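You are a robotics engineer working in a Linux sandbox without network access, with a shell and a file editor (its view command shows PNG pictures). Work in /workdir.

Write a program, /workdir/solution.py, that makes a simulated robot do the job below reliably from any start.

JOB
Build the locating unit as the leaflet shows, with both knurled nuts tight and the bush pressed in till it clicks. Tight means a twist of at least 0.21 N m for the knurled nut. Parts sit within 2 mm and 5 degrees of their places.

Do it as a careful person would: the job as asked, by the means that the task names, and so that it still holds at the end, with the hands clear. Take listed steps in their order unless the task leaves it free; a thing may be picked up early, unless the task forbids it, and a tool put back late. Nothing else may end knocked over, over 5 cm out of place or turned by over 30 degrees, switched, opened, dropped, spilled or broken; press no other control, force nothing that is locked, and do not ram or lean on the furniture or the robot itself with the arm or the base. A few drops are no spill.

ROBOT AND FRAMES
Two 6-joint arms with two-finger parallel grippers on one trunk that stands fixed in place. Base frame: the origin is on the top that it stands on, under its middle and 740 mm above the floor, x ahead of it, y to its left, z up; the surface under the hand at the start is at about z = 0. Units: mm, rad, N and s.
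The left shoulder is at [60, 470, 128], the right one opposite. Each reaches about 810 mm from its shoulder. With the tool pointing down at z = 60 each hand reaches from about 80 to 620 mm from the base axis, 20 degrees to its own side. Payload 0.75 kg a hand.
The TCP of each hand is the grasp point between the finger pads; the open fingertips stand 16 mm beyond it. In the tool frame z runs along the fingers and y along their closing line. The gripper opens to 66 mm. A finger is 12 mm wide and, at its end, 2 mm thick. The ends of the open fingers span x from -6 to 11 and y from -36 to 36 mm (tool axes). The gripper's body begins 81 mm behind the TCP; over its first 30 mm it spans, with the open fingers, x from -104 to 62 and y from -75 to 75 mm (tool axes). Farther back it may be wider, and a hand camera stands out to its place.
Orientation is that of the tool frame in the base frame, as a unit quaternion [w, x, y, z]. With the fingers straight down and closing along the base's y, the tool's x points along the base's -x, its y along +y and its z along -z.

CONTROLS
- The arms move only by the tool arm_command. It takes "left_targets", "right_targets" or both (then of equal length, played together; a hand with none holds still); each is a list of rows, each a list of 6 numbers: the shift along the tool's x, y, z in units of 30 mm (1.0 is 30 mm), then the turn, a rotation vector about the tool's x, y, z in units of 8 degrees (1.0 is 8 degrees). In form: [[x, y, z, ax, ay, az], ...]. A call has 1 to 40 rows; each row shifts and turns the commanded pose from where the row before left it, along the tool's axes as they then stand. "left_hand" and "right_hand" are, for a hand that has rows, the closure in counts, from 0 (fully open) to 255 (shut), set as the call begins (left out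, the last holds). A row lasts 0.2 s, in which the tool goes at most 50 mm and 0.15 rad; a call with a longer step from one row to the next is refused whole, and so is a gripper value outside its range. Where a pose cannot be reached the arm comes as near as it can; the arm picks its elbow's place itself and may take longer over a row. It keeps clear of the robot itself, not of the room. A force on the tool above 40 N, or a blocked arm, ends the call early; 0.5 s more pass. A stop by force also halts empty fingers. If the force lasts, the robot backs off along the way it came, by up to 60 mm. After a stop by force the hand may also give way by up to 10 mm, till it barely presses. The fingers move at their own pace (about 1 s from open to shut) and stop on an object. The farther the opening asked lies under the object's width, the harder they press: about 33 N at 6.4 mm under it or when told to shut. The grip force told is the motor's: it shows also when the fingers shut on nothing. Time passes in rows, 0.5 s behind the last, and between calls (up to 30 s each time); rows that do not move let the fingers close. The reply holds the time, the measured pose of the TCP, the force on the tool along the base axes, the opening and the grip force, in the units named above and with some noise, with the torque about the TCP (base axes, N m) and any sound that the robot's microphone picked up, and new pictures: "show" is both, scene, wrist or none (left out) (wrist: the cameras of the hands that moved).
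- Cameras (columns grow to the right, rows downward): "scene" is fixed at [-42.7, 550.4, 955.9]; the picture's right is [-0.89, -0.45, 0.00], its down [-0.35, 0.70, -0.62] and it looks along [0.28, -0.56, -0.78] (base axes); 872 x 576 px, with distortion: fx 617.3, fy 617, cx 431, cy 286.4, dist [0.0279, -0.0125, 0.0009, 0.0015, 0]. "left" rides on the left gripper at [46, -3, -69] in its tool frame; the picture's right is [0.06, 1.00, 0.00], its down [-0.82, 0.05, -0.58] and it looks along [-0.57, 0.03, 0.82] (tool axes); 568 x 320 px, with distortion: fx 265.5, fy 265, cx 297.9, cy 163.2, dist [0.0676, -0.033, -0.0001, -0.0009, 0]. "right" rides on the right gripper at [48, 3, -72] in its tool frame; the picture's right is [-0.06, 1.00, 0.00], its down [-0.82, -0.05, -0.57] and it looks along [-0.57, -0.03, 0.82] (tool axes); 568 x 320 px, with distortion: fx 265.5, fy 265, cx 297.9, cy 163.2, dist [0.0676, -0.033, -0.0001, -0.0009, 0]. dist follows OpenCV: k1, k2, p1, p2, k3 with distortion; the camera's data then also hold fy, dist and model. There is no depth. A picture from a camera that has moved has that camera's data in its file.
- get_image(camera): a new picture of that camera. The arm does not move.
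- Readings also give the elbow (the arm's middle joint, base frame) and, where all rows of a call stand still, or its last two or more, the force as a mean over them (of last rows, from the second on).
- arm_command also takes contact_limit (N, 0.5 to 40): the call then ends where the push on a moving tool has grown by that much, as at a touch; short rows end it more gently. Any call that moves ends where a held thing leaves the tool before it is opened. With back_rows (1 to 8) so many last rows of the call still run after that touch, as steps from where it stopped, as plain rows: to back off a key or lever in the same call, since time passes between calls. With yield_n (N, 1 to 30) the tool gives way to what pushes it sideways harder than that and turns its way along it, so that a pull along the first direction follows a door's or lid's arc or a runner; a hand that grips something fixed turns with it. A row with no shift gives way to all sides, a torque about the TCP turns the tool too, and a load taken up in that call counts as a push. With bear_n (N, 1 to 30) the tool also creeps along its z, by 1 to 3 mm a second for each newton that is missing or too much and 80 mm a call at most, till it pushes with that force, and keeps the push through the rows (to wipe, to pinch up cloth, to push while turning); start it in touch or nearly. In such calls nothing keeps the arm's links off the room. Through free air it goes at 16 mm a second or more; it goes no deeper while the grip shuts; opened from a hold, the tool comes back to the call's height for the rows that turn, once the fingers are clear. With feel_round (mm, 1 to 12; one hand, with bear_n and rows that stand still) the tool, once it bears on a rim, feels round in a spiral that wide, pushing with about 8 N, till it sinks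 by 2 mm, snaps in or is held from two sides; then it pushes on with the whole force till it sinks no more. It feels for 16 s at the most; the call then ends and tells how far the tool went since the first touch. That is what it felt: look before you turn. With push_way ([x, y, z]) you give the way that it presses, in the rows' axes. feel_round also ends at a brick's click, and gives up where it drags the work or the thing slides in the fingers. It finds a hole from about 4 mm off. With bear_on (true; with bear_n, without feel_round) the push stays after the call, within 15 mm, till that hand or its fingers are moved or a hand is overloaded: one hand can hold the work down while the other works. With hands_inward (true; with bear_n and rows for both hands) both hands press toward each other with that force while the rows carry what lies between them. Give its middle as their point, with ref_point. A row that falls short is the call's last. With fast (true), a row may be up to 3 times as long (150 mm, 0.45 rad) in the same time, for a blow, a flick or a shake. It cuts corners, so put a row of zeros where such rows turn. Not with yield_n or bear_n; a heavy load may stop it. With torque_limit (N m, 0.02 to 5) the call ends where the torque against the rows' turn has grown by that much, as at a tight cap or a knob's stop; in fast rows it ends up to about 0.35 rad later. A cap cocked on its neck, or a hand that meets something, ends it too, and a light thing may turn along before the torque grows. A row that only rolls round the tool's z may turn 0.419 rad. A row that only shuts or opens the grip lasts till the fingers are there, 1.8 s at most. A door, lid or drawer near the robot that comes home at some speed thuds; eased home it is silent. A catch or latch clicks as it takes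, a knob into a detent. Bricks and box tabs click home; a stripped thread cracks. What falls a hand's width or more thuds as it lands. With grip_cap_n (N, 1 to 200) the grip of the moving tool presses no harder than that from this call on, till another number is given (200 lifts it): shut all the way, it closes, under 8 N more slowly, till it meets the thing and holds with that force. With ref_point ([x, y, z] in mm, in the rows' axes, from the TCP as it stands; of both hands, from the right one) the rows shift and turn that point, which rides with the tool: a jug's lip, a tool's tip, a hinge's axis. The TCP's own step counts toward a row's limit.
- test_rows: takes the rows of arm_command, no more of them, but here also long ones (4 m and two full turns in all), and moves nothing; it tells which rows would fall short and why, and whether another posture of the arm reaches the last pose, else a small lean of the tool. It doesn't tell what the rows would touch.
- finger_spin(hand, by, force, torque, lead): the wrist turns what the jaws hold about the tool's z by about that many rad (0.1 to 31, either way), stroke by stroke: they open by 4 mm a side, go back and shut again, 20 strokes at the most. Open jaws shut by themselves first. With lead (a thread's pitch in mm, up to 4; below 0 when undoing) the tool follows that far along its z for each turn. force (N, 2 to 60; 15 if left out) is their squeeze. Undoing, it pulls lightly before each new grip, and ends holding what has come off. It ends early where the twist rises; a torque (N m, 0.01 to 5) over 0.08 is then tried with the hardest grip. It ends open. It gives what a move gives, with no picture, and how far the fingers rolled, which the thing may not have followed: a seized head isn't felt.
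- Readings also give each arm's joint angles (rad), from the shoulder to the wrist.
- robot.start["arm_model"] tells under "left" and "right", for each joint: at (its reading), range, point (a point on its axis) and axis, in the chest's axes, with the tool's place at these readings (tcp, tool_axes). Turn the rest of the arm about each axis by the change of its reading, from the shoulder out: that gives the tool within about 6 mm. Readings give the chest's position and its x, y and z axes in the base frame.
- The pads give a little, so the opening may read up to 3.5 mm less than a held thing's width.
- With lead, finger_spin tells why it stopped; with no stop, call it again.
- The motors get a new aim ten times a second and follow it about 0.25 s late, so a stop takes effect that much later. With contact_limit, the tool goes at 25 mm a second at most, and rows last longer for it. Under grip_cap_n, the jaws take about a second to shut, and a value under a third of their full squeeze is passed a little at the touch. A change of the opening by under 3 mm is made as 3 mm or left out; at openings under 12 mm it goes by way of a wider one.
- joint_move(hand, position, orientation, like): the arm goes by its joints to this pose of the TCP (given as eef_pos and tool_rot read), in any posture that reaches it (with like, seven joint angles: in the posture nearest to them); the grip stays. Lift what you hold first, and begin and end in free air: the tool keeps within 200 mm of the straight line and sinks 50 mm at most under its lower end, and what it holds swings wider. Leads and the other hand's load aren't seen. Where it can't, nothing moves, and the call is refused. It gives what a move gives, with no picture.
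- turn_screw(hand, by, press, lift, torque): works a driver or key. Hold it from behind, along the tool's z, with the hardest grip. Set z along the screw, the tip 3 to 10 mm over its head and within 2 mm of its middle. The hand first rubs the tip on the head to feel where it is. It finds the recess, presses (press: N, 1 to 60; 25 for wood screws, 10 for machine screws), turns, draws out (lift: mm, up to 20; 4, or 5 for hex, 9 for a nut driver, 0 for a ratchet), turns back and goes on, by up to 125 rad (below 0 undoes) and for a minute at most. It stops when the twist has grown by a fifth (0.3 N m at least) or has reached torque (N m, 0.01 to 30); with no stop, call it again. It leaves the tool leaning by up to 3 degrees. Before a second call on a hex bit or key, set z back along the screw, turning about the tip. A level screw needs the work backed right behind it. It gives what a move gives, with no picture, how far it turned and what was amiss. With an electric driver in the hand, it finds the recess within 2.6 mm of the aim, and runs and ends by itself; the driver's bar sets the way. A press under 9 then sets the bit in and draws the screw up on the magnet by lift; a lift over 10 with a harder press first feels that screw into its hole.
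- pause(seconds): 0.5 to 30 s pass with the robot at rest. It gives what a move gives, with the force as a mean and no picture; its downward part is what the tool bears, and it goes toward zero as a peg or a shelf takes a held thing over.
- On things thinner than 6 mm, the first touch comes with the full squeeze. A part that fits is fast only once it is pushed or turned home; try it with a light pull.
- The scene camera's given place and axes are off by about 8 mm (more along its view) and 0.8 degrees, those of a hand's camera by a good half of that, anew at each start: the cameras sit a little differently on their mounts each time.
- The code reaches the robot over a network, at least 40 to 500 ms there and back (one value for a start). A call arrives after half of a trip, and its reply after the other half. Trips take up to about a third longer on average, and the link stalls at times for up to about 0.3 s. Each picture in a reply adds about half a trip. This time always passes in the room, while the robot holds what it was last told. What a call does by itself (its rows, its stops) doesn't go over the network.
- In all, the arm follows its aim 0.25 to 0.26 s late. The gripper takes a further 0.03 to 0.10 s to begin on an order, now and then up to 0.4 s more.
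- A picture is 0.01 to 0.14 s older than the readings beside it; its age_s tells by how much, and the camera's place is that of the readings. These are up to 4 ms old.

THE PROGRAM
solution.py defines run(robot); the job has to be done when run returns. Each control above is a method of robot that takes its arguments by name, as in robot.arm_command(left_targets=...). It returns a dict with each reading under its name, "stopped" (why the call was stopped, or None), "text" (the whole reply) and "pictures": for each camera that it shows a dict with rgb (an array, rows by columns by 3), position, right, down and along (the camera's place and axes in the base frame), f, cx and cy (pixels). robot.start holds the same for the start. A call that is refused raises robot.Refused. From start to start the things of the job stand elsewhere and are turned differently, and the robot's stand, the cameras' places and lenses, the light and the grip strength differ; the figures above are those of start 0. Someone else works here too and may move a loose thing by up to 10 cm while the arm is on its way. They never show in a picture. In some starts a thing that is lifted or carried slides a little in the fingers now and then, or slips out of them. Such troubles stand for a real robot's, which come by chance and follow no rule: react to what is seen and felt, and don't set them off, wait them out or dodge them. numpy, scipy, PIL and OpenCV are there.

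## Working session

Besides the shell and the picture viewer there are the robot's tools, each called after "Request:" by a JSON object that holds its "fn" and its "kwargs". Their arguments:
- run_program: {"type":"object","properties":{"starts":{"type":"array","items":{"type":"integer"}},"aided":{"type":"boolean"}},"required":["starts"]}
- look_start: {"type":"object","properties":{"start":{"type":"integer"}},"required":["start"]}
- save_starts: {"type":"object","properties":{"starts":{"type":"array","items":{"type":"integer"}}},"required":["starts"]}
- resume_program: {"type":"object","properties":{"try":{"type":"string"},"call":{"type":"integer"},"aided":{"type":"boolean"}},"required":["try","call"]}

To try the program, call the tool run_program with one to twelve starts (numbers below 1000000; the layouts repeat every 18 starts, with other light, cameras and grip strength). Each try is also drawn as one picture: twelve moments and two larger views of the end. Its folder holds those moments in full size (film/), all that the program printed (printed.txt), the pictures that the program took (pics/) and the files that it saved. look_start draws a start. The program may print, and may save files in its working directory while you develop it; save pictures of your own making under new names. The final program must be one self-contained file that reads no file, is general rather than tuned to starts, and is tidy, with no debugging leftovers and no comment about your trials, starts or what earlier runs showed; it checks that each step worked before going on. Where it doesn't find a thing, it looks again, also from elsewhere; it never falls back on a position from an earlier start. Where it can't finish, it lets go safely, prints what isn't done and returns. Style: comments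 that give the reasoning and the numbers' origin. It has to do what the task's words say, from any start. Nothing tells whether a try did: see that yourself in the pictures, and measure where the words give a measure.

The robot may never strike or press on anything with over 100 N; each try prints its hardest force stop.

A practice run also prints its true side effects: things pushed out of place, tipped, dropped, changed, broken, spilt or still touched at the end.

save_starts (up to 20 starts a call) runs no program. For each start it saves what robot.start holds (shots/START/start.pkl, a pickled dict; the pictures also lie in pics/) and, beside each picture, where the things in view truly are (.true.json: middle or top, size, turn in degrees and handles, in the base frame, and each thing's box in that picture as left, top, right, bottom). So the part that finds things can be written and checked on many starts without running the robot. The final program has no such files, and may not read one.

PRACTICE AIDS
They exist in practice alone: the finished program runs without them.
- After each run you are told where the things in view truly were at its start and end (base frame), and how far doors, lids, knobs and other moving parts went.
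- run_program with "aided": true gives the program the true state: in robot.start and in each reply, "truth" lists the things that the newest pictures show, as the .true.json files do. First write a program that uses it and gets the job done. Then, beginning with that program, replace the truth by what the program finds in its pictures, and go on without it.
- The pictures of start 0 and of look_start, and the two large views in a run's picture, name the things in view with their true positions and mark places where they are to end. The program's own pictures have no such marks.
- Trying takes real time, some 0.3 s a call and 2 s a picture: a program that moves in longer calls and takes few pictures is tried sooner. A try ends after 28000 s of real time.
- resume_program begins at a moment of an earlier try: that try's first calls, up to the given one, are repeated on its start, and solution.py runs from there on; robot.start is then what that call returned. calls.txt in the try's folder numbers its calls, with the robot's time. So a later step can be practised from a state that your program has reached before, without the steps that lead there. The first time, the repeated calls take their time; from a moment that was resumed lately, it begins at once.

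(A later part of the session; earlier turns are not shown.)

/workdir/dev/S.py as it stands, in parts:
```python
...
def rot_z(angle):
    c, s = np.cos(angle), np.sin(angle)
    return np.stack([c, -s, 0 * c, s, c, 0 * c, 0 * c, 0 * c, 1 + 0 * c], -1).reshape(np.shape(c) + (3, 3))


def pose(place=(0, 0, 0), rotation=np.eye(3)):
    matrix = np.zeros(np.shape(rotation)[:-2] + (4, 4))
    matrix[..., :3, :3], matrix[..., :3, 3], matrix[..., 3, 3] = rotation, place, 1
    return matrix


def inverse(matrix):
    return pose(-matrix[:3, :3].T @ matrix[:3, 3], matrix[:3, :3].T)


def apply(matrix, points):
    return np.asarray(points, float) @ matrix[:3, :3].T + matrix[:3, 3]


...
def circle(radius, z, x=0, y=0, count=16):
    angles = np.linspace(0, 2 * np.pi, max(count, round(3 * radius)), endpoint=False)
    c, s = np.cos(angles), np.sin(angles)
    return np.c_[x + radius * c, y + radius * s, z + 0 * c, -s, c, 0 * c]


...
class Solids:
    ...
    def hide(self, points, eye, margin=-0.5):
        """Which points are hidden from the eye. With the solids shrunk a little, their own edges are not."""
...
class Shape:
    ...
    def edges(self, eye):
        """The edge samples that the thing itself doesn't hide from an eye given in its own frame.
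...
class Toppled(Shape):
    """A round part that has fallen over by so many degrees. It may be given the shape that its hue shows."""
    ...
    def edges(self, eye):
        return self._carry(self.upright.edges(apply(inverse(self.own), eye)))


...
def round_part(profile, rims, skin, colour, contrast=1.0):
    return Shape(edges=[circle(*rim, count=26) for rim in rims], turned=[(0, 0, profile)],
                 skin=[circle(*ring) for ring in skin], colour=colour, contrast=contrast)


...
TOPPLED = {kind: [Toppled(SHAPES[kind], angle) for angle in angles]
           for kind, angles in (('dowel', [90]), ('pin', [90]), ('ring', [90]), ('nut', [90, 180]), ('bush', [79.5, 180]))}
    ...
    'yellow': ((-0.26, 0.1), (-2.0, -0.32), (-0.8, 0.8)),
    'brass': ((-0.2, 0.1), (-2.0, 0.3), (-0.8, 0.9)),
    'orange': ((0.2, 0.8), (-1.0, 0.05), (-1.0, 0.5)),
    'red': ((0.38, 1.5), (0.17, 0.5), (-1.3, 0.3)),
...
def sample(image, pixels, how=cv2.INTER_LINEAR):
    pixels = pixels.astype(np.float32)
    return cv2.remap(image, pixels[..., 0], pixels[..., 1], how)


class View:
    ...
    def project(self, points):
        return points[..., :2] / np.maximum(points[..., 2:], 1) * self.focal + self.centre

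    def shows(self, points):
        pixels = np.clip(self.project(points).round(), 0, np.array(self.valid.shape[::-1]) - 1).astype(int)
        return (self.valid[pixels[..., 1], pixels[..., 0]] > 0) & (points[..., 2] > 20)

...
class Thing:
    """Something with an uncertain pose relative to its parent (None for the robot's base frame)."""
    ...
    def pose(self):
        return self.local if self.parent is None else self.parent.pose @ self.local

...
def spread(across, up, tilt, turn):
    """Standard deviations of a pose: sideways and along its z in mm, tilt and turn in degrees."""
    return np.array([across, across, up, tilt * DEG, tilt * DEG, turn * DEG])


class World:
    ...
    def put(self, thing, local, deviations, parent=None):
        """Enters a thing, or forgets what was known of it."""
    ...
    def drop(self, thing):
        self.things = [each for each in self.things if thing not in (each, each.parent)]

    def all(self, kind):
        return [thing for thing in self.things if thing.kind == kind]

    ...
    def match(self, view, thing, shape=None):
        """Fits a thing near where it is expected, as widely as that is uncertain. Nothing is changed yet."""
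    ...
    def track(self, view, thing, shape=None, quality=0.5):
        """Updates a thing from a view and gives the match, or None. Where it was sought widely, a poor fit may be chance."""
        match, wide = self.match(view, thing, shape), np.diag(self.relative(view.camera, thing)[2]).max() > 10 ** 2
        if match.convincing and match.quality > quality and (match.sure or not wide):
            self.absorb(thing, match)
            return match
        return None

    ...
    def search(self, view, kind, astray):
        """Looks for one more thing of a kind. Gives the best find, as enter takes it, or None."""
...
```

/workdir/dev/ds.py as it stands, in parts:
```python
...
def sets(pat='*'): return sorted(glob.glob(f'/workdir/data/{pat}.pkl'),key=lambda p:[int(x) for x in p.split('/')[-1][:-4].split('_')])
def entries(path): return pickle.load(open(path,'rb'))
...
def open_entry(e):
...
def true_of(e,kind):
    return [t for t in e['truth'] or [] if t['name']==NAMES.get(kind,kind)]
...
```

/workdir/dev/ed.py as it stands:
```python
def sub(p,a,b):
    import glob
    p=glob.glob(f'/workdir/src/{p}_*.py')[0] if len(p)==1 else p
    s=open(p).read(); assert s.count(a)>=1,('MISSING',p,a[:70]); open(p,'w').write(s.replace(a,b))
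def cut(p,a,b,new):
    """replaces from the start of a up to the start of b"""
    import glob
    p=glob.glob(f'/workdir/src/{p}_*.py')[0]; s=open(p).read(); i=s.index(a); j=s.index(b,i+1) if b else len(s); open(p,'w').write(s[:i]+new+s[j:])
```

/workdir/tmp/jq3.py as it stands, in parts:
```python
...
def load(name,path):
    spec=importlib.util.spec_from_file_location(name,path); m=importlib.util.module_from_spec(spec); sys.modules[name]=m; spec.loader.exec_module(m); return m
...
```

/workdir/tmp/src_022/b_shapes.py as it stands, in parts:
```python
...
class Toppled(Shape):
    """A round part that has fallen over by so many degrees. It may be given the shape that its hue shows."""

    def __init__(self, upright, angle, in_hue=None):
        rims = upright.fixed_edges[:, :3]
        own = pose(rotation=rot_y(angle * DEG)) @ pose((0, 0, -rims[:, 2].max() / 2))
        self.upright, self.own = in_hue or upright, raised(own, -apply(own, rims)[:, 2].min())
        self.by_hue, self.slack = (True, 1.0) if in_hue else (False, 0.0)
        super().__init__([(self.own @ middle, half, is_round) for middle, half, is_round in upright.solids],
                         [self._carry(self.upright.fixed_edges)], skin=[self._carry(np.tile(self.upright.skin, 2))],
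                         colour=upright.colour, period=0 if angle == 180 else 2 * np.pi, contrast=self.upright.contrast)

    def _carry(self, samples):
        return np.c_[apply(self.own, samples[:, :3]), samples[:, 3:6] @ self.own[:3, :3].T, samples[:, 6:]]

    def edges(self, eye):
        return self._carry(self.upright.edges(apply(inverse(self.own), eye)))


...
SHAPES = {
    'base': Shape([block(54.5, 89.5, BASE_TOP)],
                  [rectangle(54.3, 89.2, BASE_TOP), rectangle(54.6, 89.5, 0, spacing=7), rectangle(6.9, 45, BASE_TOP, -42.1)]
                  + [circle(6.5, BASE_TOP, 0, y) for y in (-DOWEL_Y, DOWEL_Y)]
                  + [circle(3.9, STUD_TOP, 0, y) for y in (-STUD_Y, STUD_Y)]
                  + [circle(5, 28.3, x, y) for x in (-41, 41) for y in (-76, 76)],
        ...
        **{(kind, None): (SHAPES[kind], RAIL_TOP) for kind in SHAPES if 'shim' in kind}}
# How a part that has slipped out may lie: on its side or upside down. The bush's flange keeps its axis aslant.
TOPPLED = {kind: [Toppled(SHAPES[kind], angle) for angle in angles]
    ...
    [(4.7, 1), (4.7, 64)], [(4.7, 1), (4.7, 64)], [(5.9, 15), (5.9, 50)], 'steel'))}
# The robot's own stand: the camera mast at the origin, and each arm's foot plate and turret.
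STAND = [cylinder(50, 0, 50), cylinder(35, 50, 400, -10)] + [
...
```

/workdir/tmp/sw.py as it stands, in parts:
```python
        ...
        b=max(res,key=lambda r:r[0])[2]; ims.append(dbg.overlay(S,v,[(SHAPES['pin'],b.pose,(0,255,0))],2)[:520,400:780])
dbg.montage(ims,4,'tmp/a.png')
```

```bash
cd /workdir; export OMP_NUM_THREADS=1 OPENBLAS_NUM_THREADS=1; export PYTHONPATH=$PYTHONPATH:/workdir/dev; cat > tmp/lb.py <<'E'
import ds,S,sys,numpy as np,cv2
from dbg import *
ims=[]
for path in ds.sets('022_68'):
    for e in ds.entries(path):
        ts=[t for t in ds.true_of(e,'bush') if 60<t['tilt']<100 and t['centre'][2]<20]
        if not ts or e['n']<372: continue
        W,arm,v=ds.open_entry(e)
        for l in W.all('base')+W.all('board'): W.track(v,l)
        t=ts[0]
        for p in W.all('bush'): W.drop(p)
        best=[]
        for yaw in np.arange(0,360,15):
            p=S.Thing('bush'); p.shape=S.TOPPLED['bush'][0]
            W.put(p,S.pose((t['centre'][0],t['centre'][1],0),S.rot_z(yaw*S.DEG)),S.spread(6,.3,.2,6))
            m=W.match(v,p); W.drop(p)
            best.append((m.merit,yaw,m))
        _,yaw,m=max(best,key=lambda b:b[0])
        f=W.search(v,'bush',True)
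        print(e['n'],e['phase'][-20:],t['centre'],t['tilt'],t['yaw'],'yaw',yaw,'d %.0f seen %.2f q %.2f r %.2f c %.2f s %.1f'%(m.pose[2,3],m.seen,m.quality,m.rims,m.colour,m.strain),(v.camera.pose@m.pose)[:3,3].round(), 'search', f and (v.camera.pose@f[0].pose)[:3,3].round())
        c=v.project(S.apply(m.pose,[0,0,13])).round().astype(int); 
        if m.seen>.2:
            k=6; r=int(30*v.focal[0]/m.pose[2,3])+4
            M=np.array([[1,0,r-c[0]],[0,1,r-c[1]]],float); k=240/(2*r)
            M=M*k; M[:,2]+=(k-1)/2
            im=cv2.warpAffine(v.image,M,(240,240),flags=cv2.INTER_CUBIC).clip(0,255).astype(np.uint8); im2=im.copy()
            for q in v.project(S.apply(m.pose,m.shape.edges(S.inverse(m.pose)[:3,3])[:,:3])): cv2.circle(im2,tuple((M@np.r_[q,1]).round().astype(int)),1,(255,0,0),-1)
            cv2.putText(im,str(e['n']),(2,14),0,.5,(0,0,0)); ims.append(np.vstack([im,im2]))
while len(ims)%6: ims.append(0*ims[0])
cv2.imwrite('tmp/a.png',np.vstack([np.hstack(ims[i:i+6]) for i in range(0,min(len(ims),12),6)])[...,::-1])
E
python tmp/lb.py
```

```text
375 fetch/survey [358.0, 185.0, 13.0] 76 -139.0 yaw 255 d 234 seen 1.00 q 0.62 r 0.57 c 0.87 s 2.8 [364. 186.  -1.] search None
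376 fetch/survey [358.0, 185.0, 13.0] 76 -139.0 yaw 285 d 247 seen 0.88 q 0.75 r 0.77 c 0.78 s 2.0 [364. 188.  -0.] search None
377 fetch/survey [358.0, 185.0, 13.0] 76 -139.0 yaw 255 d 296 seen 0.88 q 0.64 r 0.58 c 0.78 s 2.7 [364. 186.  -0.] search None
378 fetch/survey [358.0, 185.0, 13.0] 76 -139.0 yaw 0 d 148 seen 0.00 q 0.00 r 0.00 c 0.00 s 0.0 [358. 185.  -0.] search None
379 fetch/survey [358.0, 185.0, 13.0] 76 -139.0 yaw 0 d 139 seen 0.00 q 0.00 r 0.00 c 0.00 s 0.0 [358. 185.  -0.] search None
380 fetch/survey [358.0, 185.0, 13.0] 76 -139.0 yaw 345 d 328 seen 0.76 q 0.55 r 0.58 c 0.91 s 3.8 [365. 186.  -0.] search None
381 fetch/survey [358.0, 185.0, 13.0] 76 -139.0 yaw 0 d 199 seen 0.00 q 0.00 r 0.00 c 0.00 s 0.0 [358. 185.  -0.] search None
383 fetch/survey [358.0, 185.0, 13.0] 76 -139.0 yaw 270 d 375 seen 1.00 q 0.77 r 0.76 c 0.66 s 1.3 [364. 187.  -0.] search None
385 fetch/survey [358.0, 185.0, 13.0] 76 -139.0 yaw 0 d 112 seen 0.00 q 0.00 r 0.00 c 0.00 s 0.0 [358. 185.  -0.] search None
386 fetch/survey [358.0, 185.0, 13.0] 76 -139.0 yaw 0 d 83 seen 0.00 q 0.00 r 0.00 c 0.00 s 0.0 [358. 185.  -0.] search None
387 fetch/survey [358.0, 185.0, 13.0] 76 -139.0 yaw 0 d 295 seen 0.00 q 0.00 r 0.00 c 0.00 s 0.0 [358. 185.  -0.] search None
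389 fetch/survey [358.0, 185.0, 13.0] 76 -139.0 yaw 0 d 349 seen 0.00 q 0.00 r 0.00 c 0.00 s 0.0 [358. 185.   0.] search None
391 fetch/survey [358.0, 185.0, 13.0] 76 -139.0 yaw 0 d 117 seen 0.00 q 0.00 r 0.00 c 0.00 s 0.0 [358. 185.  -0.] search None
392 fetch/survey [358.0, 185.0, 13.0] 76 -139.0 yaw 0 d 42 seen 0.00 q 0.00 r 0.00 c 0.00 s 0.0 [358. 185.  -0.] search None
393 fetch/survey [358.0, 185.0, 13.0] 76 -139.0 yaw 0 d 125 seen 0.00 q 0.00 r 0.00 c 0.00 s 0.0 [358. 185.  -0.] search [561. 530.   1.]
394 fetch/confirm [358.0, 185.0, 13.0] 76 -139.0 yaw 0 d -61 seen 0.00 q 0.00 r 0.00 c 0.00 s 0.0 [358. 185.   0.] search None
395 fetch/survey [358.0, 185.0, 13.0] 76 -139.0 yaw 270 d 224 seen 1.00 q 0.78 r 0.74 c 0.52 s 1.4 [361. 186.  -0.] search None
396 fetch/survey [358.0, 185.0, 13.0] 76 -139.0 yaw 270 d 301 seen 1.00 q 0.83 r 0.90 c 0.35 s 1.1 [363. 187.  -0.] search None
397 fetch/survey [358.0, 185.0, 13.0] 76 -139.0 yaw 255 d 225 seen 1.00 q 0.66 r 0.63 c 0.71 s 3.1 [364. 186.  -0.] search None
398 fetch/survey [358.0, 185.0, 13.0] 76 -139.0 yaw 270 d 232 seen 1.00 q 0.87 r 0.86 c 0.20 s 1.4 [363. 186.   0.] search None
399 fetch/survey [358.0, 185.0, 13.0] 76 -139.0 yaw 0 d 118 seen 0.00 q 0.00 r 0.00 c 0.00 s 0.0 [358. 185.  -0.] search None
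400 fetch/survey [358.0, 185.0, 13.0] 76 -139.0 yaw 0 d 285 seen 0.00 q 0.00 r 0.00 c 0.00 s 0.0 [358. 185.  -0.] search None
401 fetch/survey [358.0, 185.0, 13.0] 76 -139.0 yaw 0 d 298 seen 0.00 q 0.00 r 0.00 c 0.00 s 0.0 [358. 185.  -0.] search None
402 fetch/survey [358.0, 185.0, 13.0] 76 -139.0 yaw 0 d 148 seen 0.00 q 0.00 r 0.00 c 0.00 s 0.0 [358. 185.  -0.] search None
403 fetch/survey [358.0, 185.0, 13.0] 76 -139.0 yaw 0 d 83 seen 0.00 q 0.00 r 0.00 c 0.00 s 0.0 [358. 185.  -0.] search None
405 fetch/survey [358.0, 185.0, 13.0] 76 -139.0 yaw 0 d 28 seen 0.00 q 0.00 r 0.00 c 0.00 s 0.0 [358. 185.  -0.] search None
407 fetch/survey [358.0, 185.0, 13.0] 76 -139.0 yaw 30 d 404 seen 1.00 q 0.61 r 0.61 c 0.97 s 1.9 [365. 187.  -0.] search None
409 fetch/survey [358.0, 185.0, 13.0] 76 -139.0 yaw 0 d 132 seen 0.00 q 0.00 r 0.00 c 0.00 s 0.0 [358. 185.  -0.] search None
410 fetch/survey [358.0, 185.0, 13.0] 76 -139.0 yaw 0 d 41 seen 0.00 q 0.00 r 0.00 c 0.00 s 0.0 [358. 185.  -0.] search None
411 fetch/survey [358.0, 185.0, 13.0] 76 -139.0 yaw 0 d 220 seen 0.00 q 0.00 r 0.00 c 0.00 s 0.0 [358. 185.  -0.] search None
413 fetch/survey [358.0, 185.0, 13.0] 76 -139.0 yaw 0 d 33 seen 0.00 q 0.00 r 0.00 c 0.00 s 0.0 [358. 185.  -0.] search None
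415 fetch/survey [358.0, 185.0, 13.0] 76 -139.0 yaw 0 d 332 seen 0.00 q 0.00 r 0.00 c 0.00 s 0.0 [358. 185.   0.] search None
417 fetch/survey [358.0, 185.0, 13.0] 76 -139.0 yaw 0 d -10 seen 0.00 q 0.00 r 0.00 c 0.00 s 0.0 [358. 185.   0.] search None
419 fetch/survey [358.0, 185.0, 13.0] 76 -139.0 yaw 0 d 153 seen 0.00 q 0.00 r 0.00 c 0.00 s 0.0 [358. 185.  -0.] search None
420 fetch/survey [358.0, 185.0, 13.0] 76 -139.0 yaw 0 d -23 seen 0.00 q 0.00 r 0.00 c 0.00 s 0.0 [358. 185.  -0.] search None
421 fetch/survey [358.0, 185.0, 13.0] 76 -139.0 yaw 0 d 65 seen 0.00 q 0.00 r 0.00 c 0.00 s 0.0 [358. 185.  -0.] search None
422 fetch/survey [358.0, 185.0, 13.0] 76 -139.0 yaw 0 d 143 seen 0.00 q 0.00 r 0.00 c 0.00 s 0.0 [358. 185.  -0.] search None
423 fetch/survey [358.0, 185.0, 13.0] 76 -139.0 yaw 165 d 276 seen 0.77 q 0.67 r 0.64 c 0.75 s 1.9 [361. 186.   0.] search None
425 fetch/survey [358.0, 185.0, 13.0] 76 -139.0 yaw 105 d 478 seen 0.45 q 0.64 r 0.69 c 0.93 s 1.9 [368. 181.  -0.] search None
426 fetch/survey [358.0, 185.0, 13.0] 76 -139.0 yaw 315 d 466 seen 0.76 q 0.80 r 0.79 c 0.92 s 4.0 [360. 182.   0.] search None
428 fetch/survey [358.0, 185.0, 13.0] 76 -139.0 yaw 0 d -8 seen 0.00 q 0.00 r 0.00 c 0.00 s 0.0 [358. 185.  -0.] search None
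430 fetch/survey [358.0, 185.0, 13.0] 76 -139.0 yaw 270 d 243 seen 1.00 q 0.65 r 0.60 c 0.75 s 1.0 [364. 187.  -0.] search None
431 fetch/survey [358.0, 185.0, 13.0] 76 -139.0 yaw 255 d 232 seen 1.00 q 0.64 r 0.58 c 0.85 s 2.9 [364. 186.  -0.] search None
432 fetch/survey [358.0, 185.0, 13.0] 76 -139.0 yaw 255 d 317 seen 1.00 q 0.72 r 0.68 c 0.86 s 2.0 [363. 187.  -0.] search [363. 187.  -0.]
433 fetch/confirm [358.0, 185.0, 13.0] 76 -139.0 yaw 270 d 212 seen 1.00 q 0.73 r 0.75 c 0.33 s 0.9 [362. 186.  -0.] search None
434 fetch/survey [358.0, 185.0, 13.0] 76 -139.0 yaw 270 d 227 seen 1.00 q 0.81 r 0.80 c 0.41 s 1.1 [362. 186.   0.] search None
435 fetch/survey [358.0, 185.0, 13.0] 76 -139.0 yaw 300 d 277 seen 0.70 q 0.87 r 0.88 c 0.39 s 5.3 [364. 187.  -0.] search None
436 fetch/survey [358.0, 185.0, 13.0] 76 -139.0 yaw 270 d 284 seen 1.00 q 0.87 r 0.87 c 0.25 s 1.1 [363. 186.   0.] search None
437 fetch/survey [358.0, 185.0, 13.0] 76 -139.0 yaw 285 d 199 seen 0.71 q 0.52 r 0.49 c 0.95 s 2.4 [364. 187.   0.] search None
438 fetch/survey [358.0, 185.0, 13.0] 76 -139.0 yaw 0 d 142 seen 0.00 q 0.00 r 0.00 c 0.00 s 0.0 [358. 185.  -0.] search None
439 fetch/survey [358.0, 185.0, 13.0] 76 -139.0 yaw 255 d 337 seen 1.00 q 0.83 r 0.82 c 0.31 s 2.1 [364. 186.   0.] search None
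441 fetch/survey [358.0, 185.0, 13.0] 76 -139.0 yaw 0 d 122 seen 0.00 q 0.00 r 0.00 c 0.00 s 0.0 [358. 185.  -0.] search None
443 fetch/survey [358.0, 185.0, 13.0] 76 -139.0 yaw 120 d 154 seen 0.23 q 0.46 r 0.58 c 0.99 s 0.6 [355. 186.  -0.] search None
444 fetch/survey [358.0, 185.0, 13.0] 76 -139.0 yaw 0 d 121 seen 0.00 q 0.00 r 0.00 c 0.00 s 0.0 [358. 185.  -0.] search None
447 fetch/survey [358.0, 185.0, 13.0] 76 -139.0 yaw 0 d 169 seen 0.00 q 0.00 r 0.00 c 0.00 s 0.0 [358. 185.  -0.] search None
451 fetch/survey [358.0, 185.0, 13.0] 76 -139.0 yaw 270 d 275 seen 0.42 q 0.84 r 0.83 c 0.25 s 0.9 [362. 184.  -0.] search None
454 fetch/survey [358.0, 185.0, 13.0] 76 -139.0 yaw 0 d 222 seen 0.00 q 0.00 r 0.00 c 0.00 s 0.0 [358. 185.  -0.] search None
457 fetch/survey [358.0, 185.0, 13.0] 76 -139.0 yaw 0 d 59 seen 0.00 q 0.00 r 0.00 c 0.00 s 0.0 [358. 185.  -0.] search None
460 fetch/survey [358.0, 185.0, 13.0] 76 -139.0 yaw 255 d 329 seen 0.44 q 0.31 r 0.29 c 1.00 s 3.8 [355. 167.   3.] search None
461 fetch/survey [358.0, 185.0, 13.0] 76 -139.0 yaw 0 d 187 seen 0.00 q 0.00 r 0.00 c 0.00 s 0.0 [358. 185.  -0.] search None
464 fetch/survey [358.0, 185.0, 13.0] 76 -139.0 yaw 0 d 87 seen 0.00 q 0.00 r 0.00 c 0.00 s 0.0 [358. 185.  -0.] search None
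468 fetch/survey [358.0, 185.0, 13.0] 76 -139.0 yaw 0 d 260 seen 0.00 q 0.00 r 0.00 c 0.00 s 0.0 [358. 185.   0.] search None
469 fetch/survey [358.0, 185.0, 13.0] 76 -139.0 yaw 270 d 376 seen 1.00 q 0.76 r 0.75 c 0.55 s 0.8 [362. 185.  -0.] search None
472 fetch/survey [358.0, 185.0, 13.0] 76 -139.0 yaw 0 d -76 seen 0.00 q 0.00 r 0.00 c 0.00 s 0.0 [358. 185.   0.] search None
474 fetch/survey [358.0, 185.0, 13.0] 76 -139.0 yaw 0 d 234 seen 0.00 q 0.00 r 0.00 c 0.00 s 0.0 [358. 185.  -0.] search None
477 fetch/survey [358.0, 185.0, 13.0] 76 -139.0 yaw 0 d 399 seen 0.00 q 0.00 r 0.00 c 0.00 s 0.0 [358. 185.   0.] search None
480 fetch/survey [358.0, 185.0, 13.0] 76 -139.0 yaw 0 d 145 seen 0.00 q 0.00 r 0.00 c 0.00 s 0.0 [358. 185.  -0.] search None
481 fetch/survey [358.0, 185.0, 13.0] 76 -139.0 yaw 270 d 236 seen 1.00 q 0.81 r 0.82 c 0.36 s 1.6 [363. 187.   0.] search None
482 fetch/survey [358.0, 185.0, 13.0] 76 -139.0 yaw 0 d 214 seen 0.00 q 0.00 r 0.00 c 0.00 s 0.0 [358. 185.  -0.] search None
485 fetch/survey [358.0, 185.0, 13.0] 76 -139.0 yaw 0 d -117 seen 0.00 q 0.00 r 0.00 c 0.00 s 0.0 [358. 185.  -0.] search None
```

View /workdir/tmp/a.png

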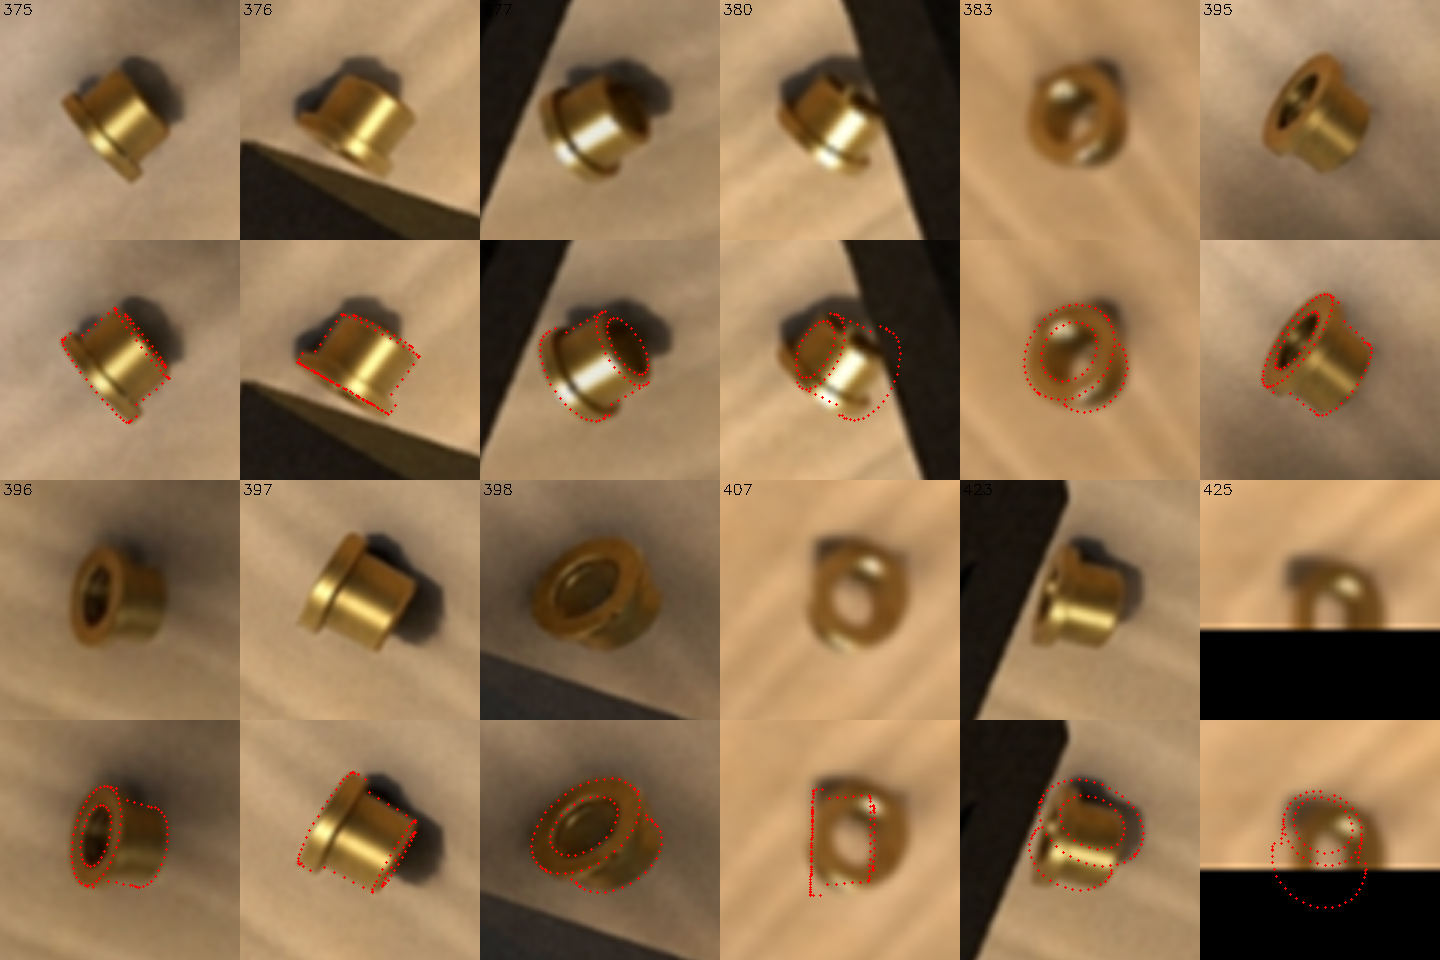

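```bash
cd /workdir; export OMP_NUM_THREADS=1 OPENBLAS_NUM_THREADS=1; export PYTHONPATH=$PYTHONPATH:/workdir/dev; grep -h -i bush shots/0/*.true.json | head -3; python - <<'E'
import json,glob
for f in glob.glob('/workdir/shots/0/**/*.true.json',recursive=True)[:1]:
    d=json.load(open(f)); 
    for t in (d if isinstance(d,list) else d.get('things',d)):
        print(t)
E
cat > tmp/lb2.py <<'E'
import ds,S,sys,numpy as np,cv2,pickle,itertools
from dbg import *
V=[]
for e in ds.entries('/workdir/data/022_68.pkl'):
    if e['n'] in (375,376,377,383,395,396,397,398,430,431,432,433,434,435,436,439,451,469,481):
        W,arm,v=ds.open_entry(e)
        for l in W.all('base')+W.all('board'): W.track(v,l)
        for p in W.all('bush'): W.drop(p)
        V.append((e['n'],W,v))
def ev(shape,show=False):
    out=[];T=[]
    for n,W,v in V:
        p=S.Thing('bush'); p.shape=shape
        W.put(p,S.pose((363,186.5,0),S.rot_z(268*S.DEG)),S.spread(2,.3,.2,5))
        m=W.match(v,p); W.drop(p); out.append((m.quality,m.rims,m.colour,m.strain))
        sk=shape.skin[~shape.body.hide(shape.skin,S.inverse(m.pose)[:3,3])]
        t=S.sample(v.tints,v.project(S.apply(m.pose,sk))[None])[0]-v.wood; T.append(t)
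        if show: print(n,np.round(out[-1],2),np.percentile(t,[10,50,90],axis=0).T.round(2).tolist())
    return np.mean(out,0).round(3),np.min(out,0).round(2)
def bush(rb,rf,zf,L,ch,rims,tilt):
    R={'a':[(8.5,0),(rb,ch),(rf,L),(8.5,L)],'b':[(8.5,0),(rb,ch),(rf,L),(8.5,L),(rf,zf)],'c':[(8.2,0),(rb-ch,0),(rf,L),(8.2,L),(rf,zf)],'d':[(rb-ch/2,ch/2),(rf,L),(8.2,L),(rf,zf)]}[rims]
    return S.Toppled(S.round_part([(rb,ch if rims in 'cd' else 0),(rb,zf),(rf,zf),(rf,L)],R,[(11,17),(11.3,6)],'brass'),tilt)
print(ev(S.TOPPLED['bush'][0],True))
for rims in 'abcd':
  for rb,rf in ((11.3,13.8),(11,13.8),(10.9,14)):
    for zf,L in ((13.5,17),(13,17),(13,16.5)):
        print(rims,rb,rf,zf,L,ev(bush(rb,rf,zf,L,1.2,rims,76)))
E
python tmp/lb2.py
```

```text
{'name': 'riser block', 'centre': [175.0, -102.0, 15.0], 'size': [124.0, 40.0, 30.0], 'yaw': 165.0, 'tilt': 0, 'foot_top_z': [0.0, 30.0], 'box': [453, 287, 518, 344]}
{'name': 'blue shim', 'centre': [307.0, 351.0, 23.0], 'size': [124.0, 40.0, 5.0], 'yaw': -60.0, 'tilt': 0, 'foot_top_z': [20.0, 25.0], 'box': [274, 455, 302, 502]}
{'name': 'red shim', 'centre': [177.0, 276.0, 22.0], 'size': [124.0, 40.0, 3.0], 'yaw': -60.0, 'tilt': 0, 'foot_top_z': [20.0, 23.0], 'box': [371, 450, 398, 532]}
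{'name': 'pin retainer', 'centre': [317.0, 150.0, 7.0], 'size': [124.0, 40.0, 14.0], 'yaw': -163.0, 'tilt': 0, 'foot_top_z': [0.0, 14.0], 'box': [312, 375, 388, 410]}
{'name': 'dowel', 'centre': [442.0, -228.0, 38.0], 'size': [12.0, 12.0, 65.0], 'yaw': 101.0, 'tilt': 0, 'foot_top_z': [5.0, 70.0], 'box': [390, 205, 396, 225]}
{'name': 'thick washer', 'centre': [477.0, -410.0, 36.0], 'size': [26.0, 26.0, 4.0], 'yaw': 101.0, 'tilt': 0, 'foot_top_z': [34.0, 38.0], 'box': [413, 158, 425, 167]}
{'name': 'dowel', 'centre': [454.0, -287.0, 38.0], 'size': [12.0, 12.0, 65.0], 'yaw': 101.0, 'tilt': 0, 'foot_top_z': [5.0, 70.0], 'box': [399, 186, 405, 206]}
{'name': 'thick washer', 'centre': [403.0, -424.0, 36.0], 'size': [26.0, 26.0, 4.0], 'yaw': 101.0, 'tilt': 0, 'foot_top_z': [34.0, 38.0], 'box': [445, 164, 457, 173]}
{'name': 'rest ring', 'centre': [205.0, -12.0, 6.0], 'size': [34.0, 34.0, 12.0], 'yaw': 122.0, 'tilt': 0, 'foot_top_z': [0.0, 12.0], 'box': [440, 338, 459, 357]}
{'name': 'bullet nose pin', 'centre': [317.0, -227.0, 37.0], 'size': [23.0, 23.0, 74.0], 'yaw': 113.0, 'tilt': 0, 'foot_top_z': [0.0, 74.0], 'box': [441, 225, 453, 254]}
{'name': 'knurled nut', 'centre': [367.0, -232.0, 32.0], 'size': [30.0, 30.0, 20.0], 'yaw': 101.0, 'tilt': 0, 'foot_top_z': [22.0, 42.0], 'box': [419, 222, 434, 237]}
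{'name': 'knurled nut', 'centre': [379.0, -296.0, 32.0], 'size': [30.0, 30.0, 20.0], 'yaw': 101.0, 'tilt': 0, 'foot_top_z': [22.0, 42.0], 'box': [428, 201, 442, 216]}
{'name': 'pin bush', 'centre': [391.0, -360.0, 31.0], 'size': [28.0, 28.0, 17.0], 'yaw': 101.0, 'tilt': 0, 'foot_top_z': [22.0, 39.0], 'box': [437, 182, 450, 196]}
{'name': 'parts board', 'centre': [419.0, -319.0, 19.0], 'size': [260.0, 150.0, 37.0], 'yaw': -79.0, 'tilt': 0, 'foot_top_z': [0.0, 37.0], 'box': [372, 156, 471, 256]}
{'name': 'green shim', 'centre': [242.0, 313.0, 22.0], 'size': [124.0, 40.0, 4.0], 'yaw': -60.0, 'tilt': 0, 'foot_top_z': [20.0, 24.0], 'box': [321, 452, 350, 534]}
{'name': 'shim rest', 'centre': [242.0, 313.0, 10.0], 'size': [80.0, 220.0, 20.0], 'yaw': -60.0, 'tilt': 0, 'foot_top_z': [0.0, 20.0], 'box': [266, 464, 408, 524]}
375 [0.61 0.55 0.87 1.31] [[-0.0, 0.08, 0.19], [-0.54, -0.2, -0.09], [-0.75, -0.45, -0.07]]
376 [0.74 0.77 0.78 1.53] [[0.02, 0.09, 0.17], [-0.47, -0.36, -0.16], [-0.77, -0.37, -0.15]]
377 [0.62 0.56 0.77 0.82] [[-0.06, 0.08, 0.16], [-0.56, -0.2, -0.1], [-1.02, -0.41, 0.05]]
383 [0.78 0.79 0.66 0.62] [[0.06, 0.16, 0.18], [-0.5, -0.43, -0.2], [-0.68, -0.5, -0.38]]
395 [0.79 0.75 0.52 1.42] [[0.07, 0.17, 0.23], [-0.51, -0.41, -0.16], [-0.67, -0.55, -0.42]]
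396 [0.85 0.91 0.35 0.77] [[0.06, 0.19, 0.25], [-0.59, -0.46, -0.26], [-1.22, -0.78, -0.59]]
397 [0.65 0.61 0.7  1.38] [[0.01, 0.09, 0.21], [-0.61, -0.27, -0.15], [-0.98, -0.38, -0.0]]
398 [0.87 0.86 0.2  1.1 ] [[0.12, 0.24, 0.27], [-0.83, -0.73, -0.37], [-1.12, -0.93, -0.74]]
430 [0.62 0.57 0.77 0.45] [[0.01, 0.08, 0.16], [-0.53, -0.29, -0.1], [-1.06, -0.48, 0.03]]
431 [0.64 0.58 0.86 0.85] [[-0.1, 0.09, 0.17], [-0.62, -0.18, -0.05], [-0.79, -0.34, 0.33]]
432 [0.72 0.69 0.86 0.21] [[-0.06, 0.1, 0.15], [-0.49, -0.23, -0.06], [-0.82, -0.44, 0.12]]
433 [0.74 0.75 0.33 1.  ] [[0.08, 0.2, 0.25], [-0.73, -0.49, -0.24], [-1.3, -0.86, -0.41]]
434 [0.82 0.81 0.41 1.14] [[0.07, 0.21, 0.26], [-0.63, -0.52, -0.18], [-0.77, -0.63, -0.57]]
435 [0.81 0.84 0.38 1.  ] [[0.06, 0.2, 0.26], [-0.71, -0.55, -0.14], [-1.49, -0.79, -0.68]]
436 [0.87 0.86 0.25 0.78] [[0.1, 0.23, 0.26], [-0.75, -0.65, -0.26], [-1.0, -0.88, -0.81]]
439 [0.8  0.8  0.31 0.48] [[0.11, 0.21, 0.23], [-0.66, -0.58, -0.37], [-0.83, -0.67, -0.61]]
451 [0.84 0.82 0.25 1.58] [[0.08, 0.2, 0.22], [-0.58, -0.54, -0.3], [-0.66, -0.52, -0.47]]
469 [0.73 0.73 0.54 1.11] [[0.09, 0.17, 0.21], [-0.55, -0.45, -0.22], [-0.68, -0.6, -0.48]]
481 [0.82 0.83 0.36 1.5 ] [[0.05, 0.21, 0.25], [-0.56, -0.46, -0.27], [-0.77, -0.63, -0.31]]
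(array([0.75, 0.74, 0.54, 1.  ]), array([0.61, 0.55, 0.2 , 0.21]))
a 11.3 13.8 13.5 17 (array([0.77, 0.76, 0.53, 0.83]), array([0.57, 0.51, 0.17, 0.25]))
a 11.3 13.8 13 17 (array([0.77, 0.76, 0.53, 0.86]), array([0.58, 0.51, 0.17, 0.26]))
a 11.3 13.8 13 16.5 (array([0.76, 0.74, 0.55, 0.89]), array([0.55, 0.49, 0.17, 0.35]))
a 11 13.8 13.5 17 (array([0.78, 0.76, 0.54, 0.74]), array([0.55, 0.48, 0.18, 0.21]))
a 11 13.8 13 17 (array([0.78, 0.76, 0.54, 0.74]), array([0.58, 0.49, 0.18, 0.18]))
a 11 13.8 13 16.5 (array([0.77, 0.75, 0.54, 0.83]), array([0.56, 0.5 , 0.18, 0.3 ]))
a 10.9 14 13.5 17 (array([0.79, 0.77, 0.54, 0.74]), array([0.55, 0.47, 0.18, 0.15]))
a 10.9 14 13 17 (array([0.79, 0.78, 0.53, 0.73]), array([0.55, 0.47, 0.17, 0.16]))
a 10.9 14 13 16.5 (array([0.78, 0.76, 0.54, 0.76]), array([0.55, 0.49, 0.17, 0.26]))
b 11.3 13.8 13.5 17 (array([0.73, 0.72, 0.53, 0.95]), array([0.58, 0.55, 0.17, 0.21]))
b 11.3 13.8 13 17 (array([0.73, 0.72, 0.53, 0.98]), array([0.57, 0.54, 0.17, 0.2 ]))
b 11.3 13.8 13 16.5 (array([0.73, 0.72, 0.55, 0.94]), array([0.55, 0.53, 0.17, 0.38]))
b 11 13.8 13.5 17 (array([0.74, 0.72, 0.54, 0.89]), array([0.56, 0.51, 0.18, 0.32]))
b 11 13.8 13 17 (array([0.74, 0.72, 0.54, 0.89]), array([0.53, 0.5 , 0.18, 0.38]))
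b 11 13.8 13 16.5 (array([0.73, 0.72, 0.55, 0.96]), array([0.52, 0.5 , 0.17, 0.4 ]))
b 10.9 14 13.5 17 (array([0.74, 0.73, 0.54, 0.94]), array([0.54, 0.49, 0.18, 0.18]))
b 10.9 14 13 17 (array([0.74, 0.73, 0.54, 0.79]), array([0.55, 0.5 , 0.17, 0.27]))
b 10.9 14 13 16.5 (array([0.74, 0.72, 0.54, 0.93]), array([0.54, 0.49, 0.17, 0.29]))
c 11.3 13.8 13.5 17 (array([0.75, 0.74, 0.54, 1.  ]), array([0.51, 0.49, 0.18, 0.47]))
c 11.3 13.8 13 17 (array([0.75, 0.75, 0.54, 1.02]), array([0.54, 0.53, 0.18, 0.45]))
c 11.3 13.8 13 16.5 (array([0.76, 0.76, 0.55, 1.04]), array([0.51, 0.5 , 0.18, 0.51]))
c 11 13.8 13.5 17 (array([0.76, 0.75, 0.55, 1.  ]), array([0.48, 0.46, 0.18, 0.53]))
c 11 13.8 13 17 (array([0.75, 0.74, 0.54, 0.98]), array([0.53, 0.5 , 0.18, 0.5 ]))
c 11 13.8 13 16.5 (array([0.76, 0.75, 0.55, 1.1 ]), array([0.51, 0.5 , 0.18, 0.6 ]))
c 10.9 14 13.5 17 (array([0.75, 0.74, 0.54, 0.97]), array([0.5 , 0.49, 0.18, 0.38]))
c 10.9 14 13 17 (array([0.74, 0.73, 0.55, 1.04]), array([0.51, 0.51, 0.18, 0.37]))
c 10.9 14 13 16.5 (array([0.74, 0.73, 0.56, 1.05]), array([0.52, 0.52, 0.17, 0.44]))
d 11.3 13.8 13.5 17 (array([0.74, 0.73, 0.54, 0.87]), array([0.51, 0.49, 0.18, 0.46]))
d 11.3 13.8 13 17 (array([0.74, 0.73, 0.54, 1.05]), array([0.5 , 0.49, 0.18, 0.42]))
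d 11.3 13.8 13 16.5 (array([0.75, 0.74, 0.55, 0.98]), array([0.52, 0.52, 0.17, 0.51]))
d 11 13.8 13.5 17 (array([0.76, 0.74, 0.55, 0.97]), array([0.48, 0.48, 0.18, 0.54]))
d 11 13.8 13 17 (array([0.75, 0.74, 0.54, 0.82]), array([0.51, 0.49, 0.18, 0.27]))
d 11 13.8 13 16.5 (array([0.76, 0.74, 0.55, 1.01]), array([0.53, 0.51, 0.18, 0.55]))
d 10.9 14 13.5 17 (array([0.76, 0.75, 0.54, 0.91]), array([0.53, 0.51, 0.18, 0.37]))
d 10.9 14 13 17 (array([0.74, 0.73, 0.55, 1.01]), array([0.51, 0.5 , 0.18, 0.34]))
d 10.9 14 13 16.5 (array([0.75, 0.73, 0.55, 1.02]), array([0.53, 0.52, 0.18, 0.42]))grep: shots/0/*.true.json: No such file or directory
```

```bash
cd /workdir; export OMP_NUM_THREADS=1 OPENBLAS_NUM_THREADS=1; export PYTHONPATH=$PYTHONPATH:/workdir/dev; cat dev/ed.py; cat build.sh; python - <<'E'
from ed import *
sub('c',"""    'orange': (""","""    'bronze': ((0.0, 0.28), (-1.0, -0.2), (-1.3, 0.5)),
    'orange': (""")
sub('c',"'brass': ((-0.2, 0.1), (-2.0, 0.3), (-0.8, 0.9)),","'brass': ((-0.2, 0.2), (-2.0, 0.3), (-0.8, 0.9)),")
sub('b',"""    \"\"\"A round part that has fallen over by so many degrees. It may be given the shape that its hue shows.\"\"\"

    def __init__(self, upright, angle, in_hue=None):""","""    \"\"\"A round part that has fallen over by so many degrees. It may be given another colour, or the shape that its hue shows.\"\"\"

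    def __init__(self, upright, angle, colour=None, in_hue=None):""")
sub('b',"colour=upright.colour, period=0 if","colour=colour or upright.colour, period=0 if")
cut('b',"# How a part that has slipped out may lie","# The robot's own stand",'''# How a part that has slipped out may lie: on its side or upside down. The bush's flange keeps its axis aslant,
# and a nut on its side shows mostly its knurl, which takes on the tint of the wood.
TOPPLED = {kind: [Toppled(SHAPES[kind], *way) for way in ways] for kind, ways in (
    ('dowel', [[90]]), ('pin', [[90]]), ('ring', [[90]]), ('nut', [[90, 'dark'], [180]]), ('bush', [[76], [180]]))}
# Metal that lies on the wood mirrors it. That darkens the brass, and leaves of a dowel's hue a strip 8 to 11 mm wide.
ON_WOOD = {TOPPLED['bush'][0]: Toppled(SHAPES['bush'], 76, 'bronze'),
           TOPPLED['dowel'][0]: Toppled(SHAPES['dowel'], 90, in_hue=round_part(
               [(4.7, 1), (4.7, 64)], [(4.7, 1), (4.7, 64)], [(5.9, 15), (5.9, 50)], 'steel'))}
''')
E
grep -n "The robot's own stand" src/b_shapes.py; ./build.sh dev; sed -i 's/^ims=\[\]/ims=[]; OK=0/; s/p.shape=S.TOPPLED\[.bush.\]\[0\]/p.shape=S.ON_WOOD[S.TOPPLED["bush"][0]]/; s/for yaw in np.arange(0,360,15)/for yaw in [268]/' tmp/lb.py; python tmp/lb.py | grep -v "seen 0.00.*search None" | cut -c1-4,45-
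```

```text
def sub(p,a,b):
    import glob
    p=glob.glob(f'/workdir/src/{p}_*.py')[0] if len(p)==1 else p
    s=open(p).read(); assert s.count(a)>=1,('MISSING',p,a[:70]); open(p,'w').write(s.replace(a,b))
def cut(p,a,b,new):
    """replaces from the start of a up to the start of b"""
    import glob
    p=glob.glob(f'/workdir/src/{p}_*.py')[0]; s=open(p).read(); i=s.index(a); j=s.index(b,i+1) if b else len(s); open(p,'w').write(s[:i]+new+s[j:])
#!/bin/bash
# build.sh: joins src/*.py into dev/S.py and (without the "# dbg" lines) solution.py; "build.sh dev" puts the dev harness into solution.py instead
cd /workdir; cat src/[a-z]_*.py > dev/S.py
grep -v '# dbg$' dev/S.py > dev/clean.py
if [ -n "$1" ]; then cp dev/tail0.py solution.py; else cp dev/clean.py solution.py; fi
python -c "import ast;ast.parse(open('dev/S.py').read());ast.parse(open('dev/clean.py').read())"
203:# The robot's own stand: the camera mast at the origin, and each arm's foot plate and turret.
375 9.0 yaw 268 d 233 seen 1.00 q 0.73 r 0.72 c 0.74 s 1.0 [364. 186.  -0.] search [364. 186.  -0.]
376 9.0 yaw 268 d 247 seen 0.88 q 0.60 r 0.60 c 0.88 s 1.8 [363. 188.  -0.] search None
377 9.0 yaw 268 d 295 seen 0.88 q 0.61 r 0.55 c 0.77 s 1.0 [364. 186.  -0.] search None
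380 9.0 yaw 268 d 328 seen 0.68 q 0.60 r 0.61 c 0.80 s 0.9 [363. 187.  -0.] search None
383 9.0 yaw 268 d 375 seen 1.00 q 0.78 r 0.77 c 0.94 s 1.1 [363. 186.  -0.] search None
389 9.0 yaw 268 d 349 seen 0.00 q 0.00 r 0.00 c 0.00 s 0.0 [358. 185.   0.] search [282.   2.  23.]
395 9.0 yaw 268 d 225 seen 1.00 q 0.78 r 0.76 c 0.93 s 1.2 [362. 186.  -1.] search [362. 186.  -1.]
396 9.0 yaw 268 d 301 seen 1.00 q 0.85 r 0.94 c 0.96 s 1.0 [363. 187.  -0.] search [363. 187.  -0.]
397 9.0 yaw 268 d 224 seen 1.00 q 0.68 r 0.64 c 0.88 s 1.0 [363. 186.   0.] search None
398 9.0 yaw 268 d 232 seen 1.00 q 0.85 r 0.85 c 0.99 s 0.9 [363. 186.  -0.] search [363. 186.   0.]
407 9.0 yaw 268 d 403 seen 1.00 q 0.69 r 0.67 c 0.96 s 1.1 [363. 184.   0.] search None
423 9.0 yaw 268 d 274 seen 0.74 q 0.51 r 0.50 c 0.75 s 2.0 [355. 186.  -1.] search None
425 9.0 yaw 268 d 485 seen 0.26 q 0.57 r 0.52 c 0.59 s 1.3 [355. 191.   1.] search None
426 9.0 yaw 268 d 465 seen 0.78 q 0.71 r 0.73 c 0.99 s 1.1 [363. 181.  -0.] search None
430 9.0 yaw 268 d 243 seen 1.00 q 0.57 r 0.50 c 0.86 s 1.0 [363. 186.  -0.] search None
431 9.0 yaw 268 d 233 seen 1.00 q 0.68 r 0.64 c 0.68 s 1.3 [364. 186.  -1.] search [281. 121.  23.]
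432 9.0 yaw 268 d 317 seen 1.00 q 0.69 r 0.66 c 0.77 s 0.9 [363. 187.  -0.] search [363. 187.  -0.]
433 39.0 yaw 268 d 212 seen 1.00 q 0.85 r 0.89 c 0.94 s 1.0 [361. 185.  -1.] search [362. 186.  -1.]
434 9.0 yaw 268 d 227 seen 1.00 q 0.86 r 0.85 c 0.94 s 0.8 [362. 185.  -0.] search [362. 185.  -0.]
435 9.0 yaw 268 d 276 seen 0.69 q 0.84 r 0.85 c 0.98 s 1.1 [364. 187.  -0.] search [364. 187.  -0.]
436 9.0 yaw 268 d 284 seen 1.00 q 0.86 r 0.85 c 0.99 s 1.0 [363. 186.   0.] search [363. 186.   0.]
437 9.0 yaw 268 d 198 seen 0.62 q 0.69 r 0.64 c 0.84 s 1.3 [364. 186.   0.] search None
439 9.0 yaw 268 d 337 seen 1.00 q 0.81 r 0.81 c 1.00 s 1.0 [363. 186.   0.] search [364. 186.   0.]
443 9.0 yaw 268 d 157 seen 0.43 q 0.81 r 0.85 c 1.00 s 1.4 [363. 187.   1.] search None
451 9.0 yaw 268 d 275 seen 0.42 q 0.86 r 0.85 c 0.99 s 1.1 [363. 183.  -0.] search [363. 183.  -0.]
460 9.0 yaw 268 d 327 seen 0.39 q 0.28 r 0.23 c 0.10 s 3.3 [367. 170.   2.] search None
469 9.0 yaw 268 d 376 seen 1.00 q 0.78 r 0.77 c 0.94 s 1.2 [362. 185.  -0.] search [362. 185.  -0.]
481 9.0 yaw 268 d 237 seen 1.00 q 0.84 r 0.84 c 0.96 s 1.2 [363. 187.  -1.] search [363. 187.  -1.]
```

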